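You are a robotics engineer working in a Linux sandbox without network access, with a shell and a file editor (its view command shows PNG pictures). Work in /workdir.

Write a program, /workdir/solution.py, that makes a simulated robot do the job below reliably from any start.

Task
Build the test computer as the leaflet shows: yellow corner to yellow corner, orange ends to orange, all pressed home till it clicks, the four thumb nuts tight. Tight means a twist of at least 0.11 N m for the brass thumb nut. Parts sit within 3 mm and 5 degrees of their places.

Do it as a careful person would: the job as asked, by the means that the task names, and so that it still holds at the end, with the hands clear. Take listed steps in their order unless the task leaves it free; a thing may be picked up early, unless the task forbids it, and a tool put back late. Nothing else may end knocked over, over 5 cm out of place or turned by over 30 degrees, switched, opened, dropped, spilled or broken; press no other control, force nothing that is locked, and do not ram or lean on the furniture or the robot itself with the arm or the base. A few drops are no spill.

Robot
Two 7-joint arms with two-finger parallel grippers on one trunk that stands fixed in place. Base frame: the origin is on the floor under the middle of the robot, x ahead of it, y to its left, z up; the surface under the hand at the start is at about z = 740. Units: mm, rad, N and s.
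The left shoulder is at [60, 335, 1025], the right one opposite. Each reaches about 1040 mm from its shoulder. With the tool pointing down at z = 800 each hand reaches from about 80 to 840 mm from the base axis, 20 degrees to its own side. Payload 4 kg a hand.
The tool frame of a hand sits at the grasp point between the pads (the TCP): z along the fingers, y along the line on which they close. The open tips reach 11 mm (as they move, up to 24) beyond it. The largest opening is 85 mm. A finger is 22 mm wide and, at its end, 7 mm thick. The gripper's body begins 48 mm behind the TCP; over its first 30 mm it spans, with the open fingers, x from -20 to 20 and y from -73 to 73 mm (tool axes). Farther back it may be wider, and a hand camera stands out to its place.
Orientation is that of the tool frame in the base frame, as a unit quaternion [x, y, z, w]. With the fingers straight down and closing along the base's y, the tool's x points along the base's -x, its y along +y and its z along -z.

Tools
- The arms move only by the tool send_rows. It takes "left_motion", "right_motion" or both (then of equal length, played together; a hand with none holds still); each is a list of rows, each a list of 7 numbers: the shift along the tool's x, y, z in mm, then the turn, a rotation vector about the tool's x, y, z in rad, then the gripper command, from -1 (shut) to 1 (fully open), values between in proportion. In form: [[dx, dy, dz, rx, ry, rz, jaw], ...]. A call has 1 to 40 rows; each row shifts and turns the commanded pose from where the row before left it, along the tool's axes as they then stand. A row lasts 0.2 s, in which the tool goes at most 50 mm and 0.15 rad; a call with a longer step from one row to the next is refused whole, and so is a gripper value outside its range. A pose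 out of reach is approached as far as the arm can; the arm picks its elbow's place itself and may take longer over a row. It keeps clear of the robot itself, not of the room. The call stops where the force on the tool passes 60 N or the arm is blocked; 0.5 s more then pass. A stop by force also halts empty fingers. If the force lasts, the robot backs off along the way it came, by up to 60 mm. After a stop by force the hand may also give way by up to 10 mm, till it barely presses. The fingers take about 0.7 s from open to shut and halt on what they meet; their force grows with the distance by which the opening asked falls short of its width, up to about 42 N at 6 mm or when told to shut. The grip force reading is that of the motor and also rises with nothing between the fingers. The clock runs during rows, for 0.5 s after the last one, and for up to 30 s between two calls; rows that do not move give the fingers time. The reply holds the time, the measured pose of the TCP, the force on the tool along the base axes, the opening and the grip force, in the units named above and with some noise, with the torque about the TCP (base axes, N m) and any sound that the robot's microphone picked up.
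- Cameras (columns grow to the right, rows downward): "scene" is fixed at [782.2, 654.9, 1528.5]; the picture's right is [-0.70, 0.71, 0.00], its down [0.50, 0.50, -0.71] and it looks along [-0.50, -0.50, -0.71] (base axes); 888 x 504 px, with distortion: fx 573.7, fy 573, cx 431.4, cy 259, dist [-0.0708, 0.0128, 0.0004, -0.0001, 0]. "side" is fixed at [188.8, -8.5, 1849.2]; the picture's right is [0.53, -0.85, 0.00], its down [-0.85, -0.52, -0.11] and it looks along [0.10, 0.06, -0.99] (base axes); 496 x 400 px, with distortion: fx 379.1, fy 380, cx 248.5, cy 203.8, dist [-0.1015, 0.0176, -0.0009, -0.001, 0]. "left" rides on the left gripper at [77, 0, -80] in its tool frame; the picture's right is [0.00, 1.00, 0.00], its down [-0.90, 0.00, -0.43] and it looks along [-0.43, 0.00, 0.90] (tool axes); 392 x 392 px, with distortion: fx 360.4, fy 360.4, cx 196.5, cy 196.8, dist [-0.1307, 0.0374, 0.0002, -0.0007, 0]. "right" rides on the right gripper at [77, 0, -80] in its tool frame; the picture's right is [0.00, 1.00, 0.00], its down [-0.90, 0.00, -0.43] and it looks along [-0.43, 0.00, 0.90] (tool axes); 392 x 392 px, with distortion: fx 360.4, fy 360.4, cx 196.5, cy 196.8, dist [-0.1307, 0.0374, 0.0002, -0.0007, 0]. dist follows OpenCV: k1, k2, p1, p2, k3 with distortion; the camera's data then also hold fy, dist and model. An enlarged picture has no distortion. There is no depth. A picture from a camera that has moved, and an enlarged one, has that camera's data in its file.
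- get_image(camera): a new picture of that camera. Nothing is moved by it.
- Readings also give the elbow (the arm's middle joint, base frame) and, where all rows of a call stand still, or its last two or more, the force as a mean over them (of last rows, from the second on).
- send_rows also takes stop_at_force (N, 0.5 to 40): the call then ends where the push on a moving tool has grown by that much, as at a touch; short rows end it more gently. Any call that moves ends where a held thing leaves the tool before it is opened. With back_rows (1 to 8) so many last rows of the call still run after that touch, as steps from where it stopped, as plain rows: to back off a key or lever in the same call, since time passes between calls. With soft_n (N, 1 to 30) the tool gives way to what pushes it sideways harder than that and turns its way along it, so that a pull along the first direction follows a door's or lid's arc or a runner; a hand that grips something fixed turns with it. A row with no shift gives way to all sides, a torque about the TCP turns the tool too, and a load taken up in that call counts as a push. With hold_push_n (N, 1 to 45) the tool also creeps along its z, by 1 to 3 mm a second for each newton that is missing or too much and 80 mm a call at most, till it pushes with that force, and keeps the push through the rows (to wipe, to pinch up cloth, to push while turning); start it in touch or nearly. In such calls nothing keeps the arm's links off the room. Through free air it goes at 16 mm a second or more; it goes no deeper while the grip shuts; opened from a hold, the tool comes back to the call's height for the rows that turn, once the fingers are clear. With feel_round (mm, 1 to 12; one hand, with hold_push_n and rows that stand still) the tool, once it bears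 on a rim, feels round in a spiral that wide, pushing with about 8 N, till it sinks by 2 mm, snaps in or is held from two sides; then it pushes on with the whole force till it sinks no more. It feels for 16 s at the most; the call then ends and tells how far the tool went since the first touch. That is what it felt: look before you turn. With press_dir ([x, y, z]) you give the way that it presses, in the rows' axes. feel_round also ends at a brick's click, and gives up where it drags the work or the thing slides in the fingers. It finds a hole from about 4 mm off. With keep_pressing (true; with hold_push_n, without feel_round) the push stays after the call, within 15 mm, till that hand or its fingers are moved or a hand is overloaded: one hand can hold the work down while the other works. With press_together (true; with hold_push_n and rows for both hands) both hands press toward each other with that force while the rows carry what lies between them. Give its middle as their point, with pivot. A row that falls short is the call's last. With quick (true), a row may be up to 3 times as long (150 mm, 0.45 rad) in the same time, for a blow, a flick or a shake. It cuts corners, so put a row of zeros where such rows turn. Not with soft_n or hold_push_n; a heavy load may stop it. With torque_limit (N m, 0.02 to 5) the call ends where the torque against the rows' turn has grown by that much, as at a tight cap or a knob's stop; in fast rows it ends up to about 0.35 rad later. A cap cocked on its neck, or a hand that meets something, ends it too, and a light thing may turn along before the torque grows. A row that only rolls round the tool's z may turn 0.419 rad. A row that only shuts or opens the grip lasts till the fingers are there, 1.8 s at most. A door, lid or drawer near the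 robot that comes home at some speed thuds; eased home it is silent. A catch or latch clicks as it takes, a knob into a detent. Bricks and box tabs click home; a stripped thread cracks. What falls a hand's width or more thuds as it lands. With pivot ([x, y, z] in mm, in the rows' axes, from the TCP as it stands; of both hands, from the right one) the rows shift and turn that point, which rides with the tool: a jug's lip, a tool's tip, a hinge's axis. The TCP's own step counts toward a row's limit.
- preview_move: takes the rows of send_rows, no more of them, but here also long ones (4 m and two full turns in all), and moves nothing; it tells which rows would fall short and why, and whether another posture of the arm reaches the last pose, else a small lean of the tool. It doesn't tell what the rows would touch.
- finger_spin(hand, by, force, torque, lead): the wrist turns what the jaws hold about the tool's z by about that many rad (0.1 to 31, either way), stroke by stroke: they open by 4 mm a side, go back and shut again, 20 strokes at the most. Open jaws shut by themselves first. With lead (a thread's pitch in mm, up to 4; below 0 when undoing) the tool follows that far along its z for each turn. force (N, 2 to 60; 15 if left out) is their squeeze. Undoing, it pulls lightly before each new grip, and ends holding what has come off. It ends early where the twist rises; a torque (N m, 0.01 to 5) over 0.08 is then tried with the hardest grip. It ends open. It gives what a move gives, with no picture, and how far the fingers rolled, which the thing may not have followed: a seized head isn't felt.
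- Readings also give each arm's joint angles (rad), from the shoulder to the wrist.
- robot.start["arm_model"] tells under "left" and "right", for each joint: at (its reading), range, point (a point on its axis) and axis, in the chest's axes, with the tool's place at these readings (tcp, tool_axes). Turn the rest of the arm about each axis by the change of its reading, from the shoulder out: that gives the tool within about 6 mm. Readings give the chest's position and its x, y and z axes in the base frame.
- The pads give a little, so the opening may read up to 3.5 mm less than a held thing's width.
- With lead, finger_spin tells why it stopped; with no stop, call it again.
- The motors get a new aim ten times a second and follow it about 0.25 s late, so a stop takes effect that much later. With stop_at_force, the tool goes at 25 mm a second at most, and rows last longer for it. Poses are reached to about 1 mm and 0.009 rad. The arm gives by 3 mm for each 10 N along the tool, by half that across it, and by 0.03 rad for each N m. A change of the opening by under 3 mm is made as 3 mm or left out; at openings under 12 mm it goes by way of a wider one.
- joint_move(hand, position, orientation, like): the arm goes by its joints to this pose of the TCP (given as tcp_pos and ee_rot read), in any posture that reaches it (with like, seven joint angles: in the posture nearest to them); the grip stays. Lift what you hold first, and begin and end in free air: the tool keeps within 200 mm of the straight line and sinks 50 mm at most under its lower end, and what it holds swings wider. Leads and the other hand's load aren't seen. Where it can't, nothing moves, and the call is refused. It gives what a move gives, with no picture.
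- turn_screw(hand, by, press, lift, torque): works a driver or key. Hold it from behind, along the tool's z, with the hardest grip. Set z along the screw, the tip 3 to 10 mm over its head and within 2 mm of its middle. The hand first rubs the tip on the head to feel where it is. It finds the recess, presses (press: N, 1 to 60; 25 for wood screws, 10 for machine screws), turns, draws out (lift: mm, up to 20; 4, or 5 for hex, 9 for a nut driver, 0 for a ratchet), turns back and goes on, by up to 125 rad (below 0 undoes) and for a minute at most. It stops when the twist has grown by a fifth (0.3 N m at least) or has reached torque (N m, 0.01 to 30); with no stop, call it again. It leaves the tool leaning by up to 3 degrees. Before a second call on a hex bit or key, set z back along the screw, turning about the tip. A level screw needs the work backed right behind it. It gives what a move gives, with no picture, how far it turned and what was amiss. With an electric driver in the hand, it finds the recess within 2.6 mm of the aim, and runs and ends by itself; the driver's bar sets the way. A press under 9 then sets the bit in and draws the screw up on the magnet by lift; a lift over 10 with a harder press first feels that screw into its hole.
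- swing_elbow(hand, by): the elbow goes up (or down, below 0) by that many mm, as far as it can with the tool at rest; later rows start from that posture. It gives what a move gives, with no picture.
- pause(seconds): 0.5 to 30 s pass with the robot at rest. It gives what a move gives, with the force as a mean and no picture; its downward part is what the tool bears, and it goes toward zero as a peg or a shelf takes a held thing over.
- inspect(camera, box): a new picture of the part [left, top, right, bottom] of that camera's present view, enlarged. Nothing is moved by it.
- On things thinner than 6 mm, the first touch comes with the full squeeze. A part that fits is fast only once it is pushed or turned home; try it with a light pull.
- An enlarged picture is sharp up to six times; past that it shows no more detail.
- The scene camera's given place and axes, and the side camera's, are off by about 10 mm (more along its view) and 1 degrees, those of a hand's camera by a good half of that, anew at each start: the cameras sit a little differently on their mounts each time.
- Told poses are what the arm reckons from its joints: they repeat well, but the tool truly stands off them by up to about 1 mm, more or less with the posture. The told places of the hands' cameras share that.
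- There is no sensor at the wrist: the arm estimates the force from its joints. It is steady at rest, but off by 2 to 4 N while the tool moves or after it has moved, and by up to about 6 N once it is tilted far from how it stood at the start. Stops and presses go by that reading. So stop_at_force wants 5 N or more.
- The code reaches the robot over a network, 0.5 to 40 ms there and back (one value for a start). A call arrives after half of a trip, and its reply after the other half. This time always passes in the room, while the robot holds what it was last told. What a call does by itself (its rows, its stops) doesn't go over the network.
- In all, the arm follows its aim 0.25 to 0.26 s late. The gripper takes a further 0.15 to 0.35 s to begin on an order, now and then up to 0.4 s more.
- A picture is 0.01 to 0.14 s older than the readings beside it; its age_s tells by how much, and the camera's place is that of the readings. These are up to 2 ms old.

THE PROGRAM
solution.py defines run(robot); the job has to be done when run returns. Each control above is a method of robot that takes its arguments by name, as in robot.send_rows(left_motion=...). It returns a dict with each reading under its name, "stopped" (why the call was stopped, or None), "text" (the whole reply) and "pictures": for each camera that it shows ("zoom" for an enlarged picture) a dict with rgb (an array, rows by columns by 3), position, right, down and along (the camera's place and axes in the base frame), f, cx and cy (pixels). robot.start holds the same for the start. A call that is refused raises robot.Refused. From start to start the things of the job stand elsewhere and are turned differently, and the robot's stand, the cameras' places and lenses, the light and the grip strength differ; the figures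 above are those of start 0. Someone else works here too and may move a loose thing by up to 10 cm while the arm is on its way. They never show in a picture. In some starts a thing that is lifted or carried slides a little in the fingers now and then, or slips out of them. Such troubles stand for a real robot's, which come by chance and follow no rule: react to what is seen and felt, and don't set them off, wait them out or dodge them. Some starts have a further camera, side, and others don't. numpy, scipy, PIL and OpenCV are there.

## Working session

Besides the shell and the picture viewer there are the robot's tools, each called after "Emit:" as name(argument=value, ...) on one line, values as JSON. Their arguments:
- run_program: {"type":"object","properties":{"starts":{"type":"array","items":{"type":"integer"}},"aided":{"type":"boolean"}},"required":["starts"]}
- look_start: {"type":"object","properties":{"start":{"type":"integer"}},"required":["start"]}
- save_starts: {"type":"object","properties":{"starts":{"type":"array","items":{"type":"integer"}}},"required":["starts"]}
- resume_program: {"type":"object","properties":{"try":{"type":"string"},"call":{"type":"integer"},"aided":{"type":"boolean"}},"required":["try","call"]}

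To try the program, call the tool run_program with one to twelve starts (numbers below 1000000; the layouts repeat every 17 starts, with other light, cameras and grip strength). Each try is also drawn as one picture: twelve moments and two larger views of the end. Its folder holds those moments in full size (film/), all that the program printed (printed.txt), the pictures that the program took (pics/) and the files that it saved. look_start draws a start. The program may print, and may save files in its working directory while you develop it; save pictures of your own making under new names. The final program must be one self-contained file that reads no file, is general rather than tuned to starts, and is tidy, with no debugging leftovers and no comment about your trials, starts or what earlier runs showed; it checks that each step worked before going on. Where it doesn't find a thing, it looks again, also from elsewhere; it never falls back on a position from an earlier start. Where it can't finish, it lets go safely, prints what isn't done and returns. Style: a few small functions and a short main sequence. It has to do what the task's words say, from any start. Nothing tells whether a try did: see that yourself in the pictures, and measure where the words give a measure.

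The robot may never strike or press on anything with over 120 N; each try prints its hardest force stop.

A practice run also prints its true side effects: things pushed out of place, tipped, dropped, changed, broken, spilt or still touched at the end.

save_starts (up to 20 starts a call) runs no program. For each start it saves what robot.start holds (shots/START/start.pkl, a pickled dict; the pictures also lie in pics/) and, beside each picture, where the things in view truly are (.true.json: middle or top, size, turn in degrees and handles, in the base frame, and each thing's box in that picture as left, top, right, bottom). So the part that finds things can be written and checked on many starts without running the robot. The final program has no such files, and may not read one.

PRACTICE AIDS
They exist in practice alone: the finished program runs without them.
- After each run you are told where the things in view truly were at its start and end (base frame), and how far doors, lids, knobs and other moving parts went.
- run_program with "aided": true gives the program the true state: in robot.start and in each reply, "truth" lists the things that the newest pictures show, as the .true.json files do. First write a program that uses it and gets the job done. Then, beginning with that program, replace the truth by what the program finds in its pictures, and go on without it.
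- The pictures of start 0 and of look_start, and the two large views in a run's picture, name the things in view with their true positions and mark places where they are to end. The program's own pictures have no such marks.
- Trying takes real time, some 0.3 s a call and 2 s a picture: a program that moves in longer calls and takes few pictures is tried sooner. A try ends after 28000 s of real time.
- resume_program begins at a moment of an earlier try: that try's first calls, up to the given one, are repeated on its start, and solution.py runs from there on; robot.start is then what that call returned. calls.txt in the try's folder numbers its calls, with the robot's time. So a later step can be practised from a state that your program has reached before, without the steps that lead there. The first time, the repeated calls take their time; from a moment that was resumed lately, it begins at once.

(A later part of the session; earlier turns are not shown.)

Emit:
run_program(starts=[1010,1016,1017,1018,1023,126,134,132])

```text
start 1010: the program ran to its end; ended at 2169 s after 1171 calls; force stops 0; side effects: none; picture: runs/032_start1010/film.png
truly, at the start (base frame, mm): green mainboard middle [458.0, 285.0, 782.0], turned -90.0 degrees; processor middle [340.0, -190.0, 767.0], turned -90.0 degrees; brass thumb nut middle [307.0, 391.0, 758.0], turned -117.0 degrees; brass thumb nut middle [256.0, 279.0, 758.0], turned -122.0 degrees; brass thumb nut middle [270.0, 414.0, 758.0], turned 170.0 degrees; brass thumb nut middle [298.0, 200.0, 758.0], turned -90.0 degrees; socket frame middle [336.0, -272.0, 764.0], turned -90.0 degrees; chipset heat sink middle [304.0, -356.0, 760.0], turned -108.0 degrees; wireless module middle [226.0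, -142.0, 751.0], turned 117.0 degrees; security module middle [270.0, -245.0, 769.0], turned -90.0 degrees; beeper module middle [224.0, -302.0, 752.0], turned 177.0 degrees; boot stick middle [270.0, -355.0, 778.0], turned -90.0 degrees; white memory module middle [443.0, -336.0, 769.0], turned -90.0 degrees; white memory module middle [443.0, -384.0, 769.0], turned -90.0 degrees; tower cooler middle [453.0, -195.0, 808.0], turned -90.0 degrees; cooler fan middle [453.0, -278.0, 792.0], turned -90.0 degrees
truly, at the end (base frame, mm): green mainboard middle [398.0, 17.0, 794.0], turned -90.0 degrees; processor middle [376.0, 12.0, 784.0], turned -90.0 degrees; brass thumb nut middle [484.0, 113.0, 786.0], turned 122.0 degrees; brass thumb nut middle [479.0, -99.0, 866.0], turned -60.0 degrees; brass thumb nut middle [450.0, -79.0, 786.0], turned -119.0 degrees; socket frame middle [376.0, 12.0, 782.0], turned 90.0 degrees; chipset heat sink middle [445.0, 32.0, 788.0], turned -90.0 degrees; wireless module middle [438.0, -45.0, 796.0], turned 90.0 degrees; beeper module middle [481.0, 83.0, 790.0], turned -90.0 degrees; white memory module middle [394.0, 81.0, 798.0], turned -90.0 degrees; white memory module middle [394.0, 100.0, 798.0], turned -90.0 degrees; tower cooler middle [376.0, 27.0, 836.0], turned -90.0 degrees; cooler fan middle [376.0, 45.0, 854.0], turned -90.0 degrees; small video card middle [479.0, -22.0, 820.0], turned -90.0 degrees; teal t-shirt middle [363.0, 590.0, 774.0], its own corners (two of the hem, then the upper outer ends) [[250.0, 624.0, 747.0], [358.0, 533.0, 746.0], [371.0, 548.0, 758.0], [324.0, 665.0, 745.0]], the middle of its top edge [426.0, 561.0, 749.0], 19% lying open; yellow duster middle [380.0, -576.0, 765.0], its own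 corners [[320.0, -515.0, 745.0], [314.0, -609.0, 745.0], [476.0, -605.0, 771.0], [316.0, -540.0, 792.0]], 22% lying open
Attempt 1: the fingers missed the processor.
Attempt 1: out of the left arm's reach.
The computer is built.

start 1016: the program ran to its end; ended at 2022 s after 1132 calls; force stops 0; side effects: none; picture: runs/032_start1016/film.png
truly, at the start (base frame, mm): green mainboard middle [458.0, 285.0, 782.0], turned -90.0 degrees; processor middle [340.0, -190.0, 767.0], turned -90.0 degrees; brass thumb nut middle [256.0, 276.0, 758.0], turned 178.0 degrees; brass thumb nut middle [297.0, 281.0, 758.0], turned -134.0 degrees; brass thumb nut middle [240.0, 366.0, 758.0], turned 1.0 degrees; brass thumb nut middle [268.0, 132.0, 758.0], turned 78.0 degrees; socket frame middle [336.0, -272.0, 764.0], turned -90.0 degrees; chipset heat sink middle [336.0, -355.0, 765.0], turned -90.0 degrees; wireless module middle [226.0, -408.0, 752.0], turned -122.0 degrees; security module middle [270.0, -245.0, 769.0], turned -90.0 degrees; beeper module middle [257.0, -422.0, 745.0], turned -91.0 degrees; boot stick middle [270.0, -355.0, 778.0], turned -90.0 degrees; white memory module middle [443.0, -336.0, 769.0], turned -90.0 degrees; white memory module middle [443.0, -384.0, 769.0], turned -90.0 degrees; tower cooler middle [453.0, -195.0, 808.0], turned -90.0 degrees; cooler fan middle [453.0, -278.0, 792.0], turned -90.0 degrees
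truly, at the end (base frame, mm): green mainboard middle [397.0, 18.0, 794.0], turned -90.0 degrees; processor middle [375.0, 12.0, 784.0], turned -90.0 degrees; brass thumb nut middle [312.0, 114.0, 786.0], turned 143.0 degrees; brass thumb nut middle [484.0, 114.0, 786.0], turned 156.0 degrees; brass thumb nut middle [450.0, -78.0, 786.0], turned 96.0 degrees; brass thumb nut middle [479.0, -98.0, 866.0], turned 16.0 degrees; socket frame middle [375.0, 13.0, 782.0], turned 90.0 degrees; chipset heat sink middle [444.0, 33.0, 788.0], turned -90.0 degrees; wireless module middle [437.0, -44.0, 796.0], turned -89.0 degrees; security module middle [444.0, -7.0, 793.0], turned 90.0 degrees; beeper module middle [480.0, 84.0, 790.0], turned 90.0 degrees; boot stick middle [313.0, 38.0, 802.0], turned -90.0 degrees; white memory module middle [393.0, 81.0, 797.0], turned -90.0 degrees; white memory module middle [393.0, 100.0, 798.0], turned -90.0 degrees; tower cooler middle [375.0, 27.0, 836.0], turned -90.0 degrees; cooler fan middle [375.0, 46.0, 854.0], turned -90.0 degrees
Attempt 1: the wireless module has slid too far in the fingers.
The computer is built.

start 1017: the program ran to its end; ended at 2386 s after 1356 calls; force stops 0; side effects: none; picture: runs/032_start1017/film.png
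truly, at the start (base frame, mm): green mainboard middle [458.0, 285.0, 782.0], turned -90.0 degrees; processor middle [340.0, -190.0, 767.0], turned -90.0 degrees; brass thumb nut middle [334.0, 353.0, 758.0], turned 147.0 degrees; brass thumb nut middle [265.0, 266.0, 758.0], turned -137.0 degrees; brass thumb nut middle [241.0, 409.0, 758.0], turned 124.0 degrees; brass thumb nut middle [258.0, 92.0, 758.0], turned -23.0 degrees; socket frame middle [336.0, -272.0, 764.0], turned -90.0 degrees; chipset heat sink middle [336.0, -355.0, 765.0], turned -90.0 degrees; wireless module middle [253.0, -145.0, 755.0], turned 117.0 degrees; security module middle [270.0, -245.0, 769.0], turned -90.0 degrees; beeper module middle [229.0, -108.0, 746.0], turned -100.0 degrees; boot stick middle [270.0, -355.0, 778.0], turned -90.0 degrees; white memory module middle [443.0, -336.0, 769.0], turned -90.0 degrees; white memory module middle [443.0, -384.0, 769.0], turned -90.0 degrees; tower cooler middle [453.0, -195.0, 808.0], turned -90.0 degrees; cooler fan middle [453.0, -278.0, 792.0], turned -90.0 degrees
truly, at the end (base frame, mm): green mainboard middle [399.0, 17.0, 794.0], turned -90.0 degrees; processor middle [377.0, 12.0, 784.0], turned -90.0 degrees; brass thumb nut middle [484.0, 114.0, 786.0], turned 64.0 degrees; brass thumb nut middle [480.0, -98.0, 866.0], turned -171.0 degrees; brass thumb nut middle [312.0, 113.0, 786.0], turned 118.0 degrees; brass thumb nut middle [451.0, -78.0, 786.0], turned -39.0 degrees; socket frame middle [377.0, 12.0, 782.0], turned -90.0 degrees; chipset heat sink middle [446.0, 32.0, 788.0], turned -90.0 degrees; wireless module middle [439.0, -45.0, 796.0], turned 90.0 degrees; security module middle [446.0, -7.0, 793.0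], turned 90.0 degrees; beeper module middle [482.0, 83.0, 790.0], turned -90.0 degrees; boot stick middle [315.0, 37.0, 802.0], turned -90.0 degrees; white memory module middle [394.0, 81.0, 798.0], turned -90.0 degrees; white memory module middle [394.0, 100.0, 798.0], turned -90.0 degrees; tower cooler middle [377.0, 27.0, 836.0], turned -90.0 degrees; cooler fan middle [377.0, 45.0, 854.0], turned -90.0 degrees
Attempt 1: the wireless module does not go into its place.
Attempt 1: the video card is not in its place.
Attempt 2: the video card is not in its place.
Attempt 3: the fingers missed the video card.
The computer is built.

start 1018: the program ran to its end; ended at 2543 s after 1378 calls; force stops 0; side effects: none; picture: runs/032_start1018/film.png
truly, at the start (base frame, mm): green mainboard middle [458.0, 235.0, 782.0], turned -90.0 degrees; processor middle [340.0, -240.0, 767.0], turned -90.0 degrees; brass thumb nut middle [241.0, 202.0, 758.0], turned -144.0 degrees; brass thumb nut middle [289.0, 294.0, 758.0], turned 38.0 degrees; brass thumb nut middle [333.0, 272.0, 758.0], turned 108.0 degrees; brass thumb nut middle [240.0, 52.0, 758.0], turned 30.0 degrees; socket frame middle [336.0, -322.0, 764.0], turned -90.0 degrees; chipset heat sink middle [323.0, -457.0, 756.0], turned 94.0 degrees; wireless module middle [231.0, -249.0, 752.0], turned 28.0 degrees; security module middle [270.0, -295.0, 769.0], turned -90.0 degrees; beeper module middle [373.0, -489.0, 746.0], turned 111.0 degrees; boot stick middle [270.0, -405.0, 778.0], turned -90.0 degrees; white memory module middle [443.0, -386.0, 769.0], turned -90.0 degrees; white memory module middle [443.0, -434.0, 769.0], turned -90.0 degrees; tower cooler middle [452.0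, -241.0, 785.0], turned -108.0 degrees; cooler fan middle [453.0, -328.0, 792.0], turned -90.0 degrees
truly, at the end (base frame, mm): green mainboard middle [398.0, -33.0, 794.0], turned -90.0 degrees; processor middle [376.0, -38.0, 784.0], turned -90.0 degrees; brass thumb nut middle [484.0, 63.0, 786.0], turned 168.0 degrees; brass thumb nut middle [312.0, 63.0, 786.0], turned 40.0 degrees; brass thumb nut middle [333.0, 272.0, 758.0], turned 108.0 degrees; brass thumb nut middle [450.0, -129.0, 786.0], turned -49.0 degrees; socket frame middle [376.0, -38.0, 782.0], turned -90.0 degrees; chipset heat sink middle [445.0, -18.0, 788.0], turned -91.0 degrees; wireless module middle [438.0, -95.0, 796.0], turned 90.0 degrees; security module middle [445.0, -58.0, 793.0], turned 90.0 degrees; beeper module middle [481.0, 33.0, 790.0], turned 90.0 degrees; boot stick middle [314.0, -12.0, 802.0], turned -90.0 degrees; white memory module middle [394.0, 30.0, 798.0], turned -90.0 degrees; white memory module middle [374.0, 142.0, 754.0], turned -114.0 degrees; tower cooler middle [452.0, -241.0, 785.0], turned -111.0 degrees; cooler fan middle [453.0, -328.0, 792.0], turned -90.0 degrees
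Attempt 1: the processor has left the fingers.
Attempt 2: the fingers missed the processor.
Attempt 3: the fingers missed the processor.
Attempt 4: the fingers missed the processor.
Attempt 5: the processor has left the fingers.
Attempt 6: the processor is not in its place.
Attempt 1: the memory module has left the fingers.
Attempt 2: the fingers missed the memory module.
Attempt 3: the fingers missed the memory module.
Attempt 4: no way was found to get hold of the memory module.
Attempt 5: the fingers missed the memory module.
Attempt 6: the fingers missed the memory module.
Attempt 7: the fingers missed the memory module.
Attempt 8: the fingers missed the memory module.
Attempt 9: the fingers missed the memory module.
Attempt 10: the fingers missed the memory module.
Stopped: the memory module could not be mounted. Not mounted: memory module, tower cooler, cooler fan, video card, thumb nut.

start 1023: the program ran to its end; ended at 2186 s after 1241 calls; force stops 0; side effects: none; picture: runs/032_start1023/film.png
truly, at the start (base frame, mm): green mainboard middle [458.0, 385.0, 782.0], turned -90.0 degrees; processor middle [340.0, -90.0, 767.0], turned -90.0 degrees; brass thumb nut middle [328.0, 348.0, 758.0], turned 90.0 degrees; brass thumb nut middle [240.0, 451.0, 758.0], turned -89.0 degrees; brass thumb nut middle [306.0, 400.0, 758.0], turned -73.0 degrees; brass thumb nut middle [217.0, 65.0, 748.0], turned 93.0 degrees; socket frame middle [336.0, -172.0, 764.0], turned -90.0 degrees; chipset heat sink middle [338.0, -308.0, 755.0], turned -76.0 degrees; wireless module middle [229.0, -233.0, 751.0], turned 1.0 degrees; security module middle [270.0, -145.0, 769.0], turned -90.0 degrees; beeper module middle [262.0, -179.0,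 757.0], turned -97.0 degrees; boot stick middle [270.0, -255.0, 778.0], turned -90.0 degrees; white memory module middle [443.0, -236.0, 769.0], turned -90.0 degrees; white memory module middle [443.0, -284.0, 769.0], turned -90.0 degrees; tower cooler middle [453.0, -95.0, 808.0], turned -90.0 degrees; cooler fan middle [453.0, -178.0, 792.0], turned -90.0 degrees
truly, at the end (base frame, mm): green mainboard middle [399.0, 118.0, 794.0], turned -90.0 degrees; processor middle [377.0, 113.0, 784.0], turned -90.0 degrees; brass thumb nut middle [484.0, 214.0, 786.0], turned -34.0 degrees; brass thumb nut middle [480.0, 2.0, 866.0], turned -155.0 degrees; brass thumb nut middle [312.0, 213.0, 786.0], turned -100.0 degrees; brass thumb nut middle [451.0, 22.0, 786.0], turned 164.0 degrees; socket frame middle [377.0, 113.0, 782.0], turned -90.0 degrees; chipset heat sink middle [446.0, 133.0, 788.0], turned 90.0 degrees; wireless module middle [439.0, 56.0, 796.0], turned 91.0 degrees; security module middle [446.0, 93.0, 793.0], turned -90.0 degrees; beeper module middle [482.0, 184.0, 790.0], turned 90.0 degrees; boot stick middle [315.0, 138.0, 802.0], turned -90.0 degrees; white memory module middle [394.0, 182.0, 798.0], turned -90.0 degrees; white memory module middle [394.0, 201.0, 798.0], turned -90.0 degrees; tower cooler middle [377.0, 128.0, 836.0], turned -90.0 degrees; cooler fan middle [377.0, 146.0, 854.0], turned -90.0 degrees
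Attempt 1: the thumb nut is not where it was.
Attempt 1: the video card is not in its place.
The computer is built.

start 126: the program ran to its end; ended at 1825 s after 1205 calls; force stops 0; side effects: rig beeper on the floor; picture: runs/032_start126/film.png
truly, at the start (base frame, mm): green mainboard middle [458.0, 285.0, 782.0], turned -90.0 degrees; processor middle [340.0, -190.0, 767.0], turned -90.0 degrees; brass thumb nut middle [307.0, 391.0, 758.0], turned -117.0 degrees; brass thumb nut middle [256.0, 279.0, 758.0], turned -122.0 degrees; brass thumb nut middle [270.0, 414.0, 758.0], turned 170.0 degrees; brass thumb nut middle [298.0, 200.0, 758.0], turned -90.0 degrees; socket frame middle [336.0, -272.0, 764.0], turned -90.0 degrees; chipset heat sink middle [304.0, -356.0, 760.0], turned -108.0 degrees; wireless module middle [226.0, -142.0, 751.0], turned 117.0 degrees; security module middle [270.0, -245.0, 769.0], turned -90.0 degrees; beeper module middle [224.0, -302.0, 752.0], turned 177.0 degrees; boot stick middle [270.0, -355.0, 778.0], turned -90.0 degrees; white memory module middle [443.0, -336.0, 769.0], turned -90.0 degrees; white memory module middle [443.0, -384.0, 769.0], turned -90.0 degrees; tower cooler middle [453.0, -195.0, 808.0], turned -90.0 degrees; cooler fan middle [453.0, -278.0, 792.0], turned -90.0 degrees
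truly, at the end (base frame, mm): green mainboard middle [398.0, 17.0, 794.0], turned -90.0 degrees; processor middle [340.0, -190.0, 767.0], turned -90.0 degrees; brass thumb nut middle [450.0, -79.0, 790.0], turned -151.0 degrees; brass thumb nut middle [256.0, 279.0, 758.0], turned -122.0 degrees; brass thumb nut middle [270.0, 414.0, 758.0], turned 170.0 degrees; brass thumb nut middle [298.0, 200.0, 758.0], turned -90.0 degrees; socket frame middle [336.0, -272.0, 764.0], turned -90.0 degrees; chipset heat sink middle [304.0, -356.0, 760.0], turned -108.0 degrees; wireless module middle [438.0, -44.0, 796.0], turned -90.0 degrees; security module middle [445.0, -8.0, 793.0], turned 89.0 degrees; boot stick middle [270.0, -355.0, 778.0], turned -90.0 degrees; white memory module middle [443.0, -336.0, 769.0], turned -90.0 degrees; white memory module middle [443.0, -384.0, 769.0], turned -90.0 degrees; tower cooler middle [453.0, -195.0, 808.0], turned -90.0 degrees; cooler fan middle [453.0, -278.0, 792.0], turned -90.0 degrees; small video card middle [555.0, -281.0, 790.0], turned -90.0 degrees
Attempt 1: dev drop.
Attempt 1: the wireless module has left the fingers.
Attempt 2: dev drop.
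Attempt 1: dev drop.
Attempt 1: the beeper module has left the fingers.
Stopped: the beeper module was not found. Not mounted: thumb nut, thumb nut, processor, socket frame, chipset heat sink, beeper module, boot stick, memory module, memory module, tower cooler, cooler fan, video card, thumb nut.

start 134: the program ran to its end; ended at 1462 s after 899 calls; force stops 0; side effects: none; picture: runs/032_start134/film.png
truly, at the start (base frame, mm): green mainboard middle [458.0, 235.0, 782.0], turned -90.0 degrees; processor middle [340.0, -240.0, 767.0], turned -90.0 degrees; brass thumb nut middle [241.0, 202.0, 758.0], turned -144.0 degrees; brass thumb nut middle [289.0, 294.0, 758.0], turned 38.0 degrees; brass thumb nut middle [333.0, 272.0, 758.0], turned 108.0 degrees; brass thumb nut middle [240.0, 52.0, 758.0], turned 30.0 degrees; socket frame middle [336.0, -322.0, 764.0], turned -90.0 degrees; chipset heat sink middle [323.0, -457.0, 756.0], turned 94.0 degrees; wireless module middle [231.0, -249.0, 752.0], turned 28.0 degrees; security module middle [270.0, -295.0, 769.0], turned -90.0 degrees; beeper module middle [373.0, -489.0, 746.0], turned 111.0 degrees; boot stick middle [270.0, -405.0, 778.0], turned -90.0 degrees; white memory module middle [443.0, -386.0, 769.0], turned -90.0 degrees; white memory module middle [443.0, -434.0, 769.0], turned -90.0 degrees; tower cooler middle [452.0, -241.0, 785.0], turned -108.0 degrees; cooler fan middle [453.0, -328.0, 792.0], turned -90.0 degrees
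truly, at the end (base frame, mm): green mainboard middle [397.0, -33.0, 794.0], turned -90.0 degrees; processor middle [340.0, -240.0, 767.0], turned -90.0 degrees; brass thumb nut middle [241.0, 202.0, 758.0], turned -144.0 degrees; brass thumb nut middle [289.0, 294.0, 758.0], turned 38.0 degrees; brass thumb nut middle [333.0, 272.0, 758.0], turned 108.0 degrees; brass thumb nut middle [450.0, -129.0, 790.0], turned -164.0 degrees; socket frame middle [336.0, -322.0, 764.0], turned -90.0 degrees; chipset heat sink middle [323.0, -457.0, 756.0], turned 95.0 degrees; wireless module middle [438.0, -94.0, 796.0], turned 90.0 degrees; security module middle [445.0, -57.0, 793.0], turned 90.0 degrees; beeper module middle [480.0, 34.0, 791.0], turned -88.0 degrees; boot stick middle [314.0, -13.0, 803.0], turned -90.0 degrees; white memory module middle [443.0, -386.0, 769.0], turned -90.0 degrees; white memory module middle [443.0, -434.0, 769.0], turned -90.0 degrees; tower cooler middle [452.0, -241.0, 785.0], turned -111.0 degrees; cooler fan middle [453.0, -328.0, 792.0], turned -90.0 degrees
Attempt 1: dev drop.
Attempt 1: dev drop.
Attempt 1: dev drop.
Attempt 1: dev drop.
Attempt 1: dev drop.
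The computer is built.

start 132: the program ran to its end; ended at 1869 s after 1128 calls; force stops 0; side effects: none; picture: runs/032_start132/film.png
truly, at the start (base frame, mm): green mainboard middle [458.0, 285.0, 782.0], turned -90.0 degrees; processor middle [340.0, -190.0, 767.0], turned -90.0 degrees; brass thumb nut middle [256.0, 276.0, 758.0], turned 178.0 degrees; brass thumb nut middle [297.0, 281.0, 758.0], turned -134.0 degrees; brass thumb nut middle [240.0, 366.0, 758.0], turned 1.0 degrees; brass thumb nut middle [268.0, 132.0, 758.0], turned 78.0 degrees; socket frame middle [336.0, -272.0, 764.0], turned -90.0 degrees; chipset heat sink middle [336.0, -355.0, 765.0], turned -90.0 degrees; wireless module middle [226.0, -407.0, 752.0], turned -122.0 degrees; security module middle [270.0, -245.0, 769.0], turned -90.0 degrees; beeper module middle [258.0, -422.0, 745.0], turned -91.0 degrees; boot stick middle [270.0, -355.0, 778.0], turned -90.0 degrees; white memory module middle [443.0, -336.0, 769.0], turned -90.0 degrees; white memory module middle [443.0, -384.0, 769.0], turned -90.0 degrees; tower cooler middle [453.0, -195.0, 808.0], turned -90.0 degrees; cooler fan middle [453.0, -278.0, 792.0], turned -90.0 degrees
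truly, at the end (base frame, mm): green mainboard middle [398.0, 18.0, 794.0], turned -90.0 degrees; processor middle [340.0, -190.0, 767.0], turned -90.0 degrees; brass thumb nut middle [256.0, 276.0, 758.0], turned 178.0 degrees; brass thumb nut middle [297.0, 281.0, 758.0], turned -134.0 degrees; brass thumb nut middle [450.0, -79.0, 790.0], turned 18.0 degrees; brass thumb nut middle [268.0, 132.0, 758.0], turned 78.0 degrees; socket frame middle [336.0, -272.0, 764.0], turned -90.0 degrees; chipset heat sink middle [336.0, -355.0, 765.0], turned -90.0 degrees; wireless module middle [438.0, -45.0, 796.0], turned 90.0 degrees; security module middle [445.0, -7.0, 793.0], turned -90.0 degrees; beeper module middle [481.0, 83.0, 790.0], turned 90.0 degrees; boot stick middle [314.0, 38.0, 802.0], turned 91.0 degrees; white memory module middle [443.0, -336.0, 769.0], turned -90.0 degrees; white memory module middle [443.0, -384.0, 769.0], turned -90.0 degrees; tower cooler middle [453.0, -195.0, 808.0], turned -90.0 degrees; cooler fan middle [453.0, -278.0, 792.0], turned -90.0 degrees
Attempt 1: dev drop.
Attempt 1: dev drop.
Attempt 1: dev drop.
Attempt 2: the fingers missed the security module.
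Attempt 1: dev drop.
Attempt 1: dev drop.
The computer is built.
```

```bash
cd /workdir; ls runs | tail -12; wc -l w/src/*; cat w/show.sh; cat w/build.sh
```

```text
030_start128
030_start132
030_start134
031_start128
032_start1010
032_start1016
032_start1017
032_start1018
032_start1023
032_start126
032_start132
032_start134
  177 w/src/a_geometry.py
  189 w/src/b_models.py
  239 w/src/c_vision.py
  214 w/src/d_arm.py
  163 w/src/e_bench.py
  244 w/src/f_find.py
  152 w/src/g_plan.py
  261 w/src/h_skills.py
   81 w/src/z_main.py
 1720 total
#!/bin/bash
# show.sh run part-index [width]
awk -v k="$2" '/CHECKPOINT/{on=($0 ~ "before " k " ")} on' /workdir/runs/$1/log.txt | grep -vE "CHECKPOINT|  watch$|heard snap" | sed -E 's/^\[([0-9]+) [^]]*\] +/\1 /; s/ +/ /g; s/\[ /[/g' | cut -c1-${3:-170}
#!/bin/bash
# build.sh [flags as python] -> solution.py = src + dev (+ flags);  build.sh final -> src only
cd /workdir
if [ "$1" = final ]; then cat w/src/*.py > solution.py; else { cat w/src/*.py w/dev.py; for a in "$@"; do if [ -f "$a" ]; then cat "$a"; else echo "$a"; fi; done; } > solution.py; fi
python3 -m py_compile solution.py
```

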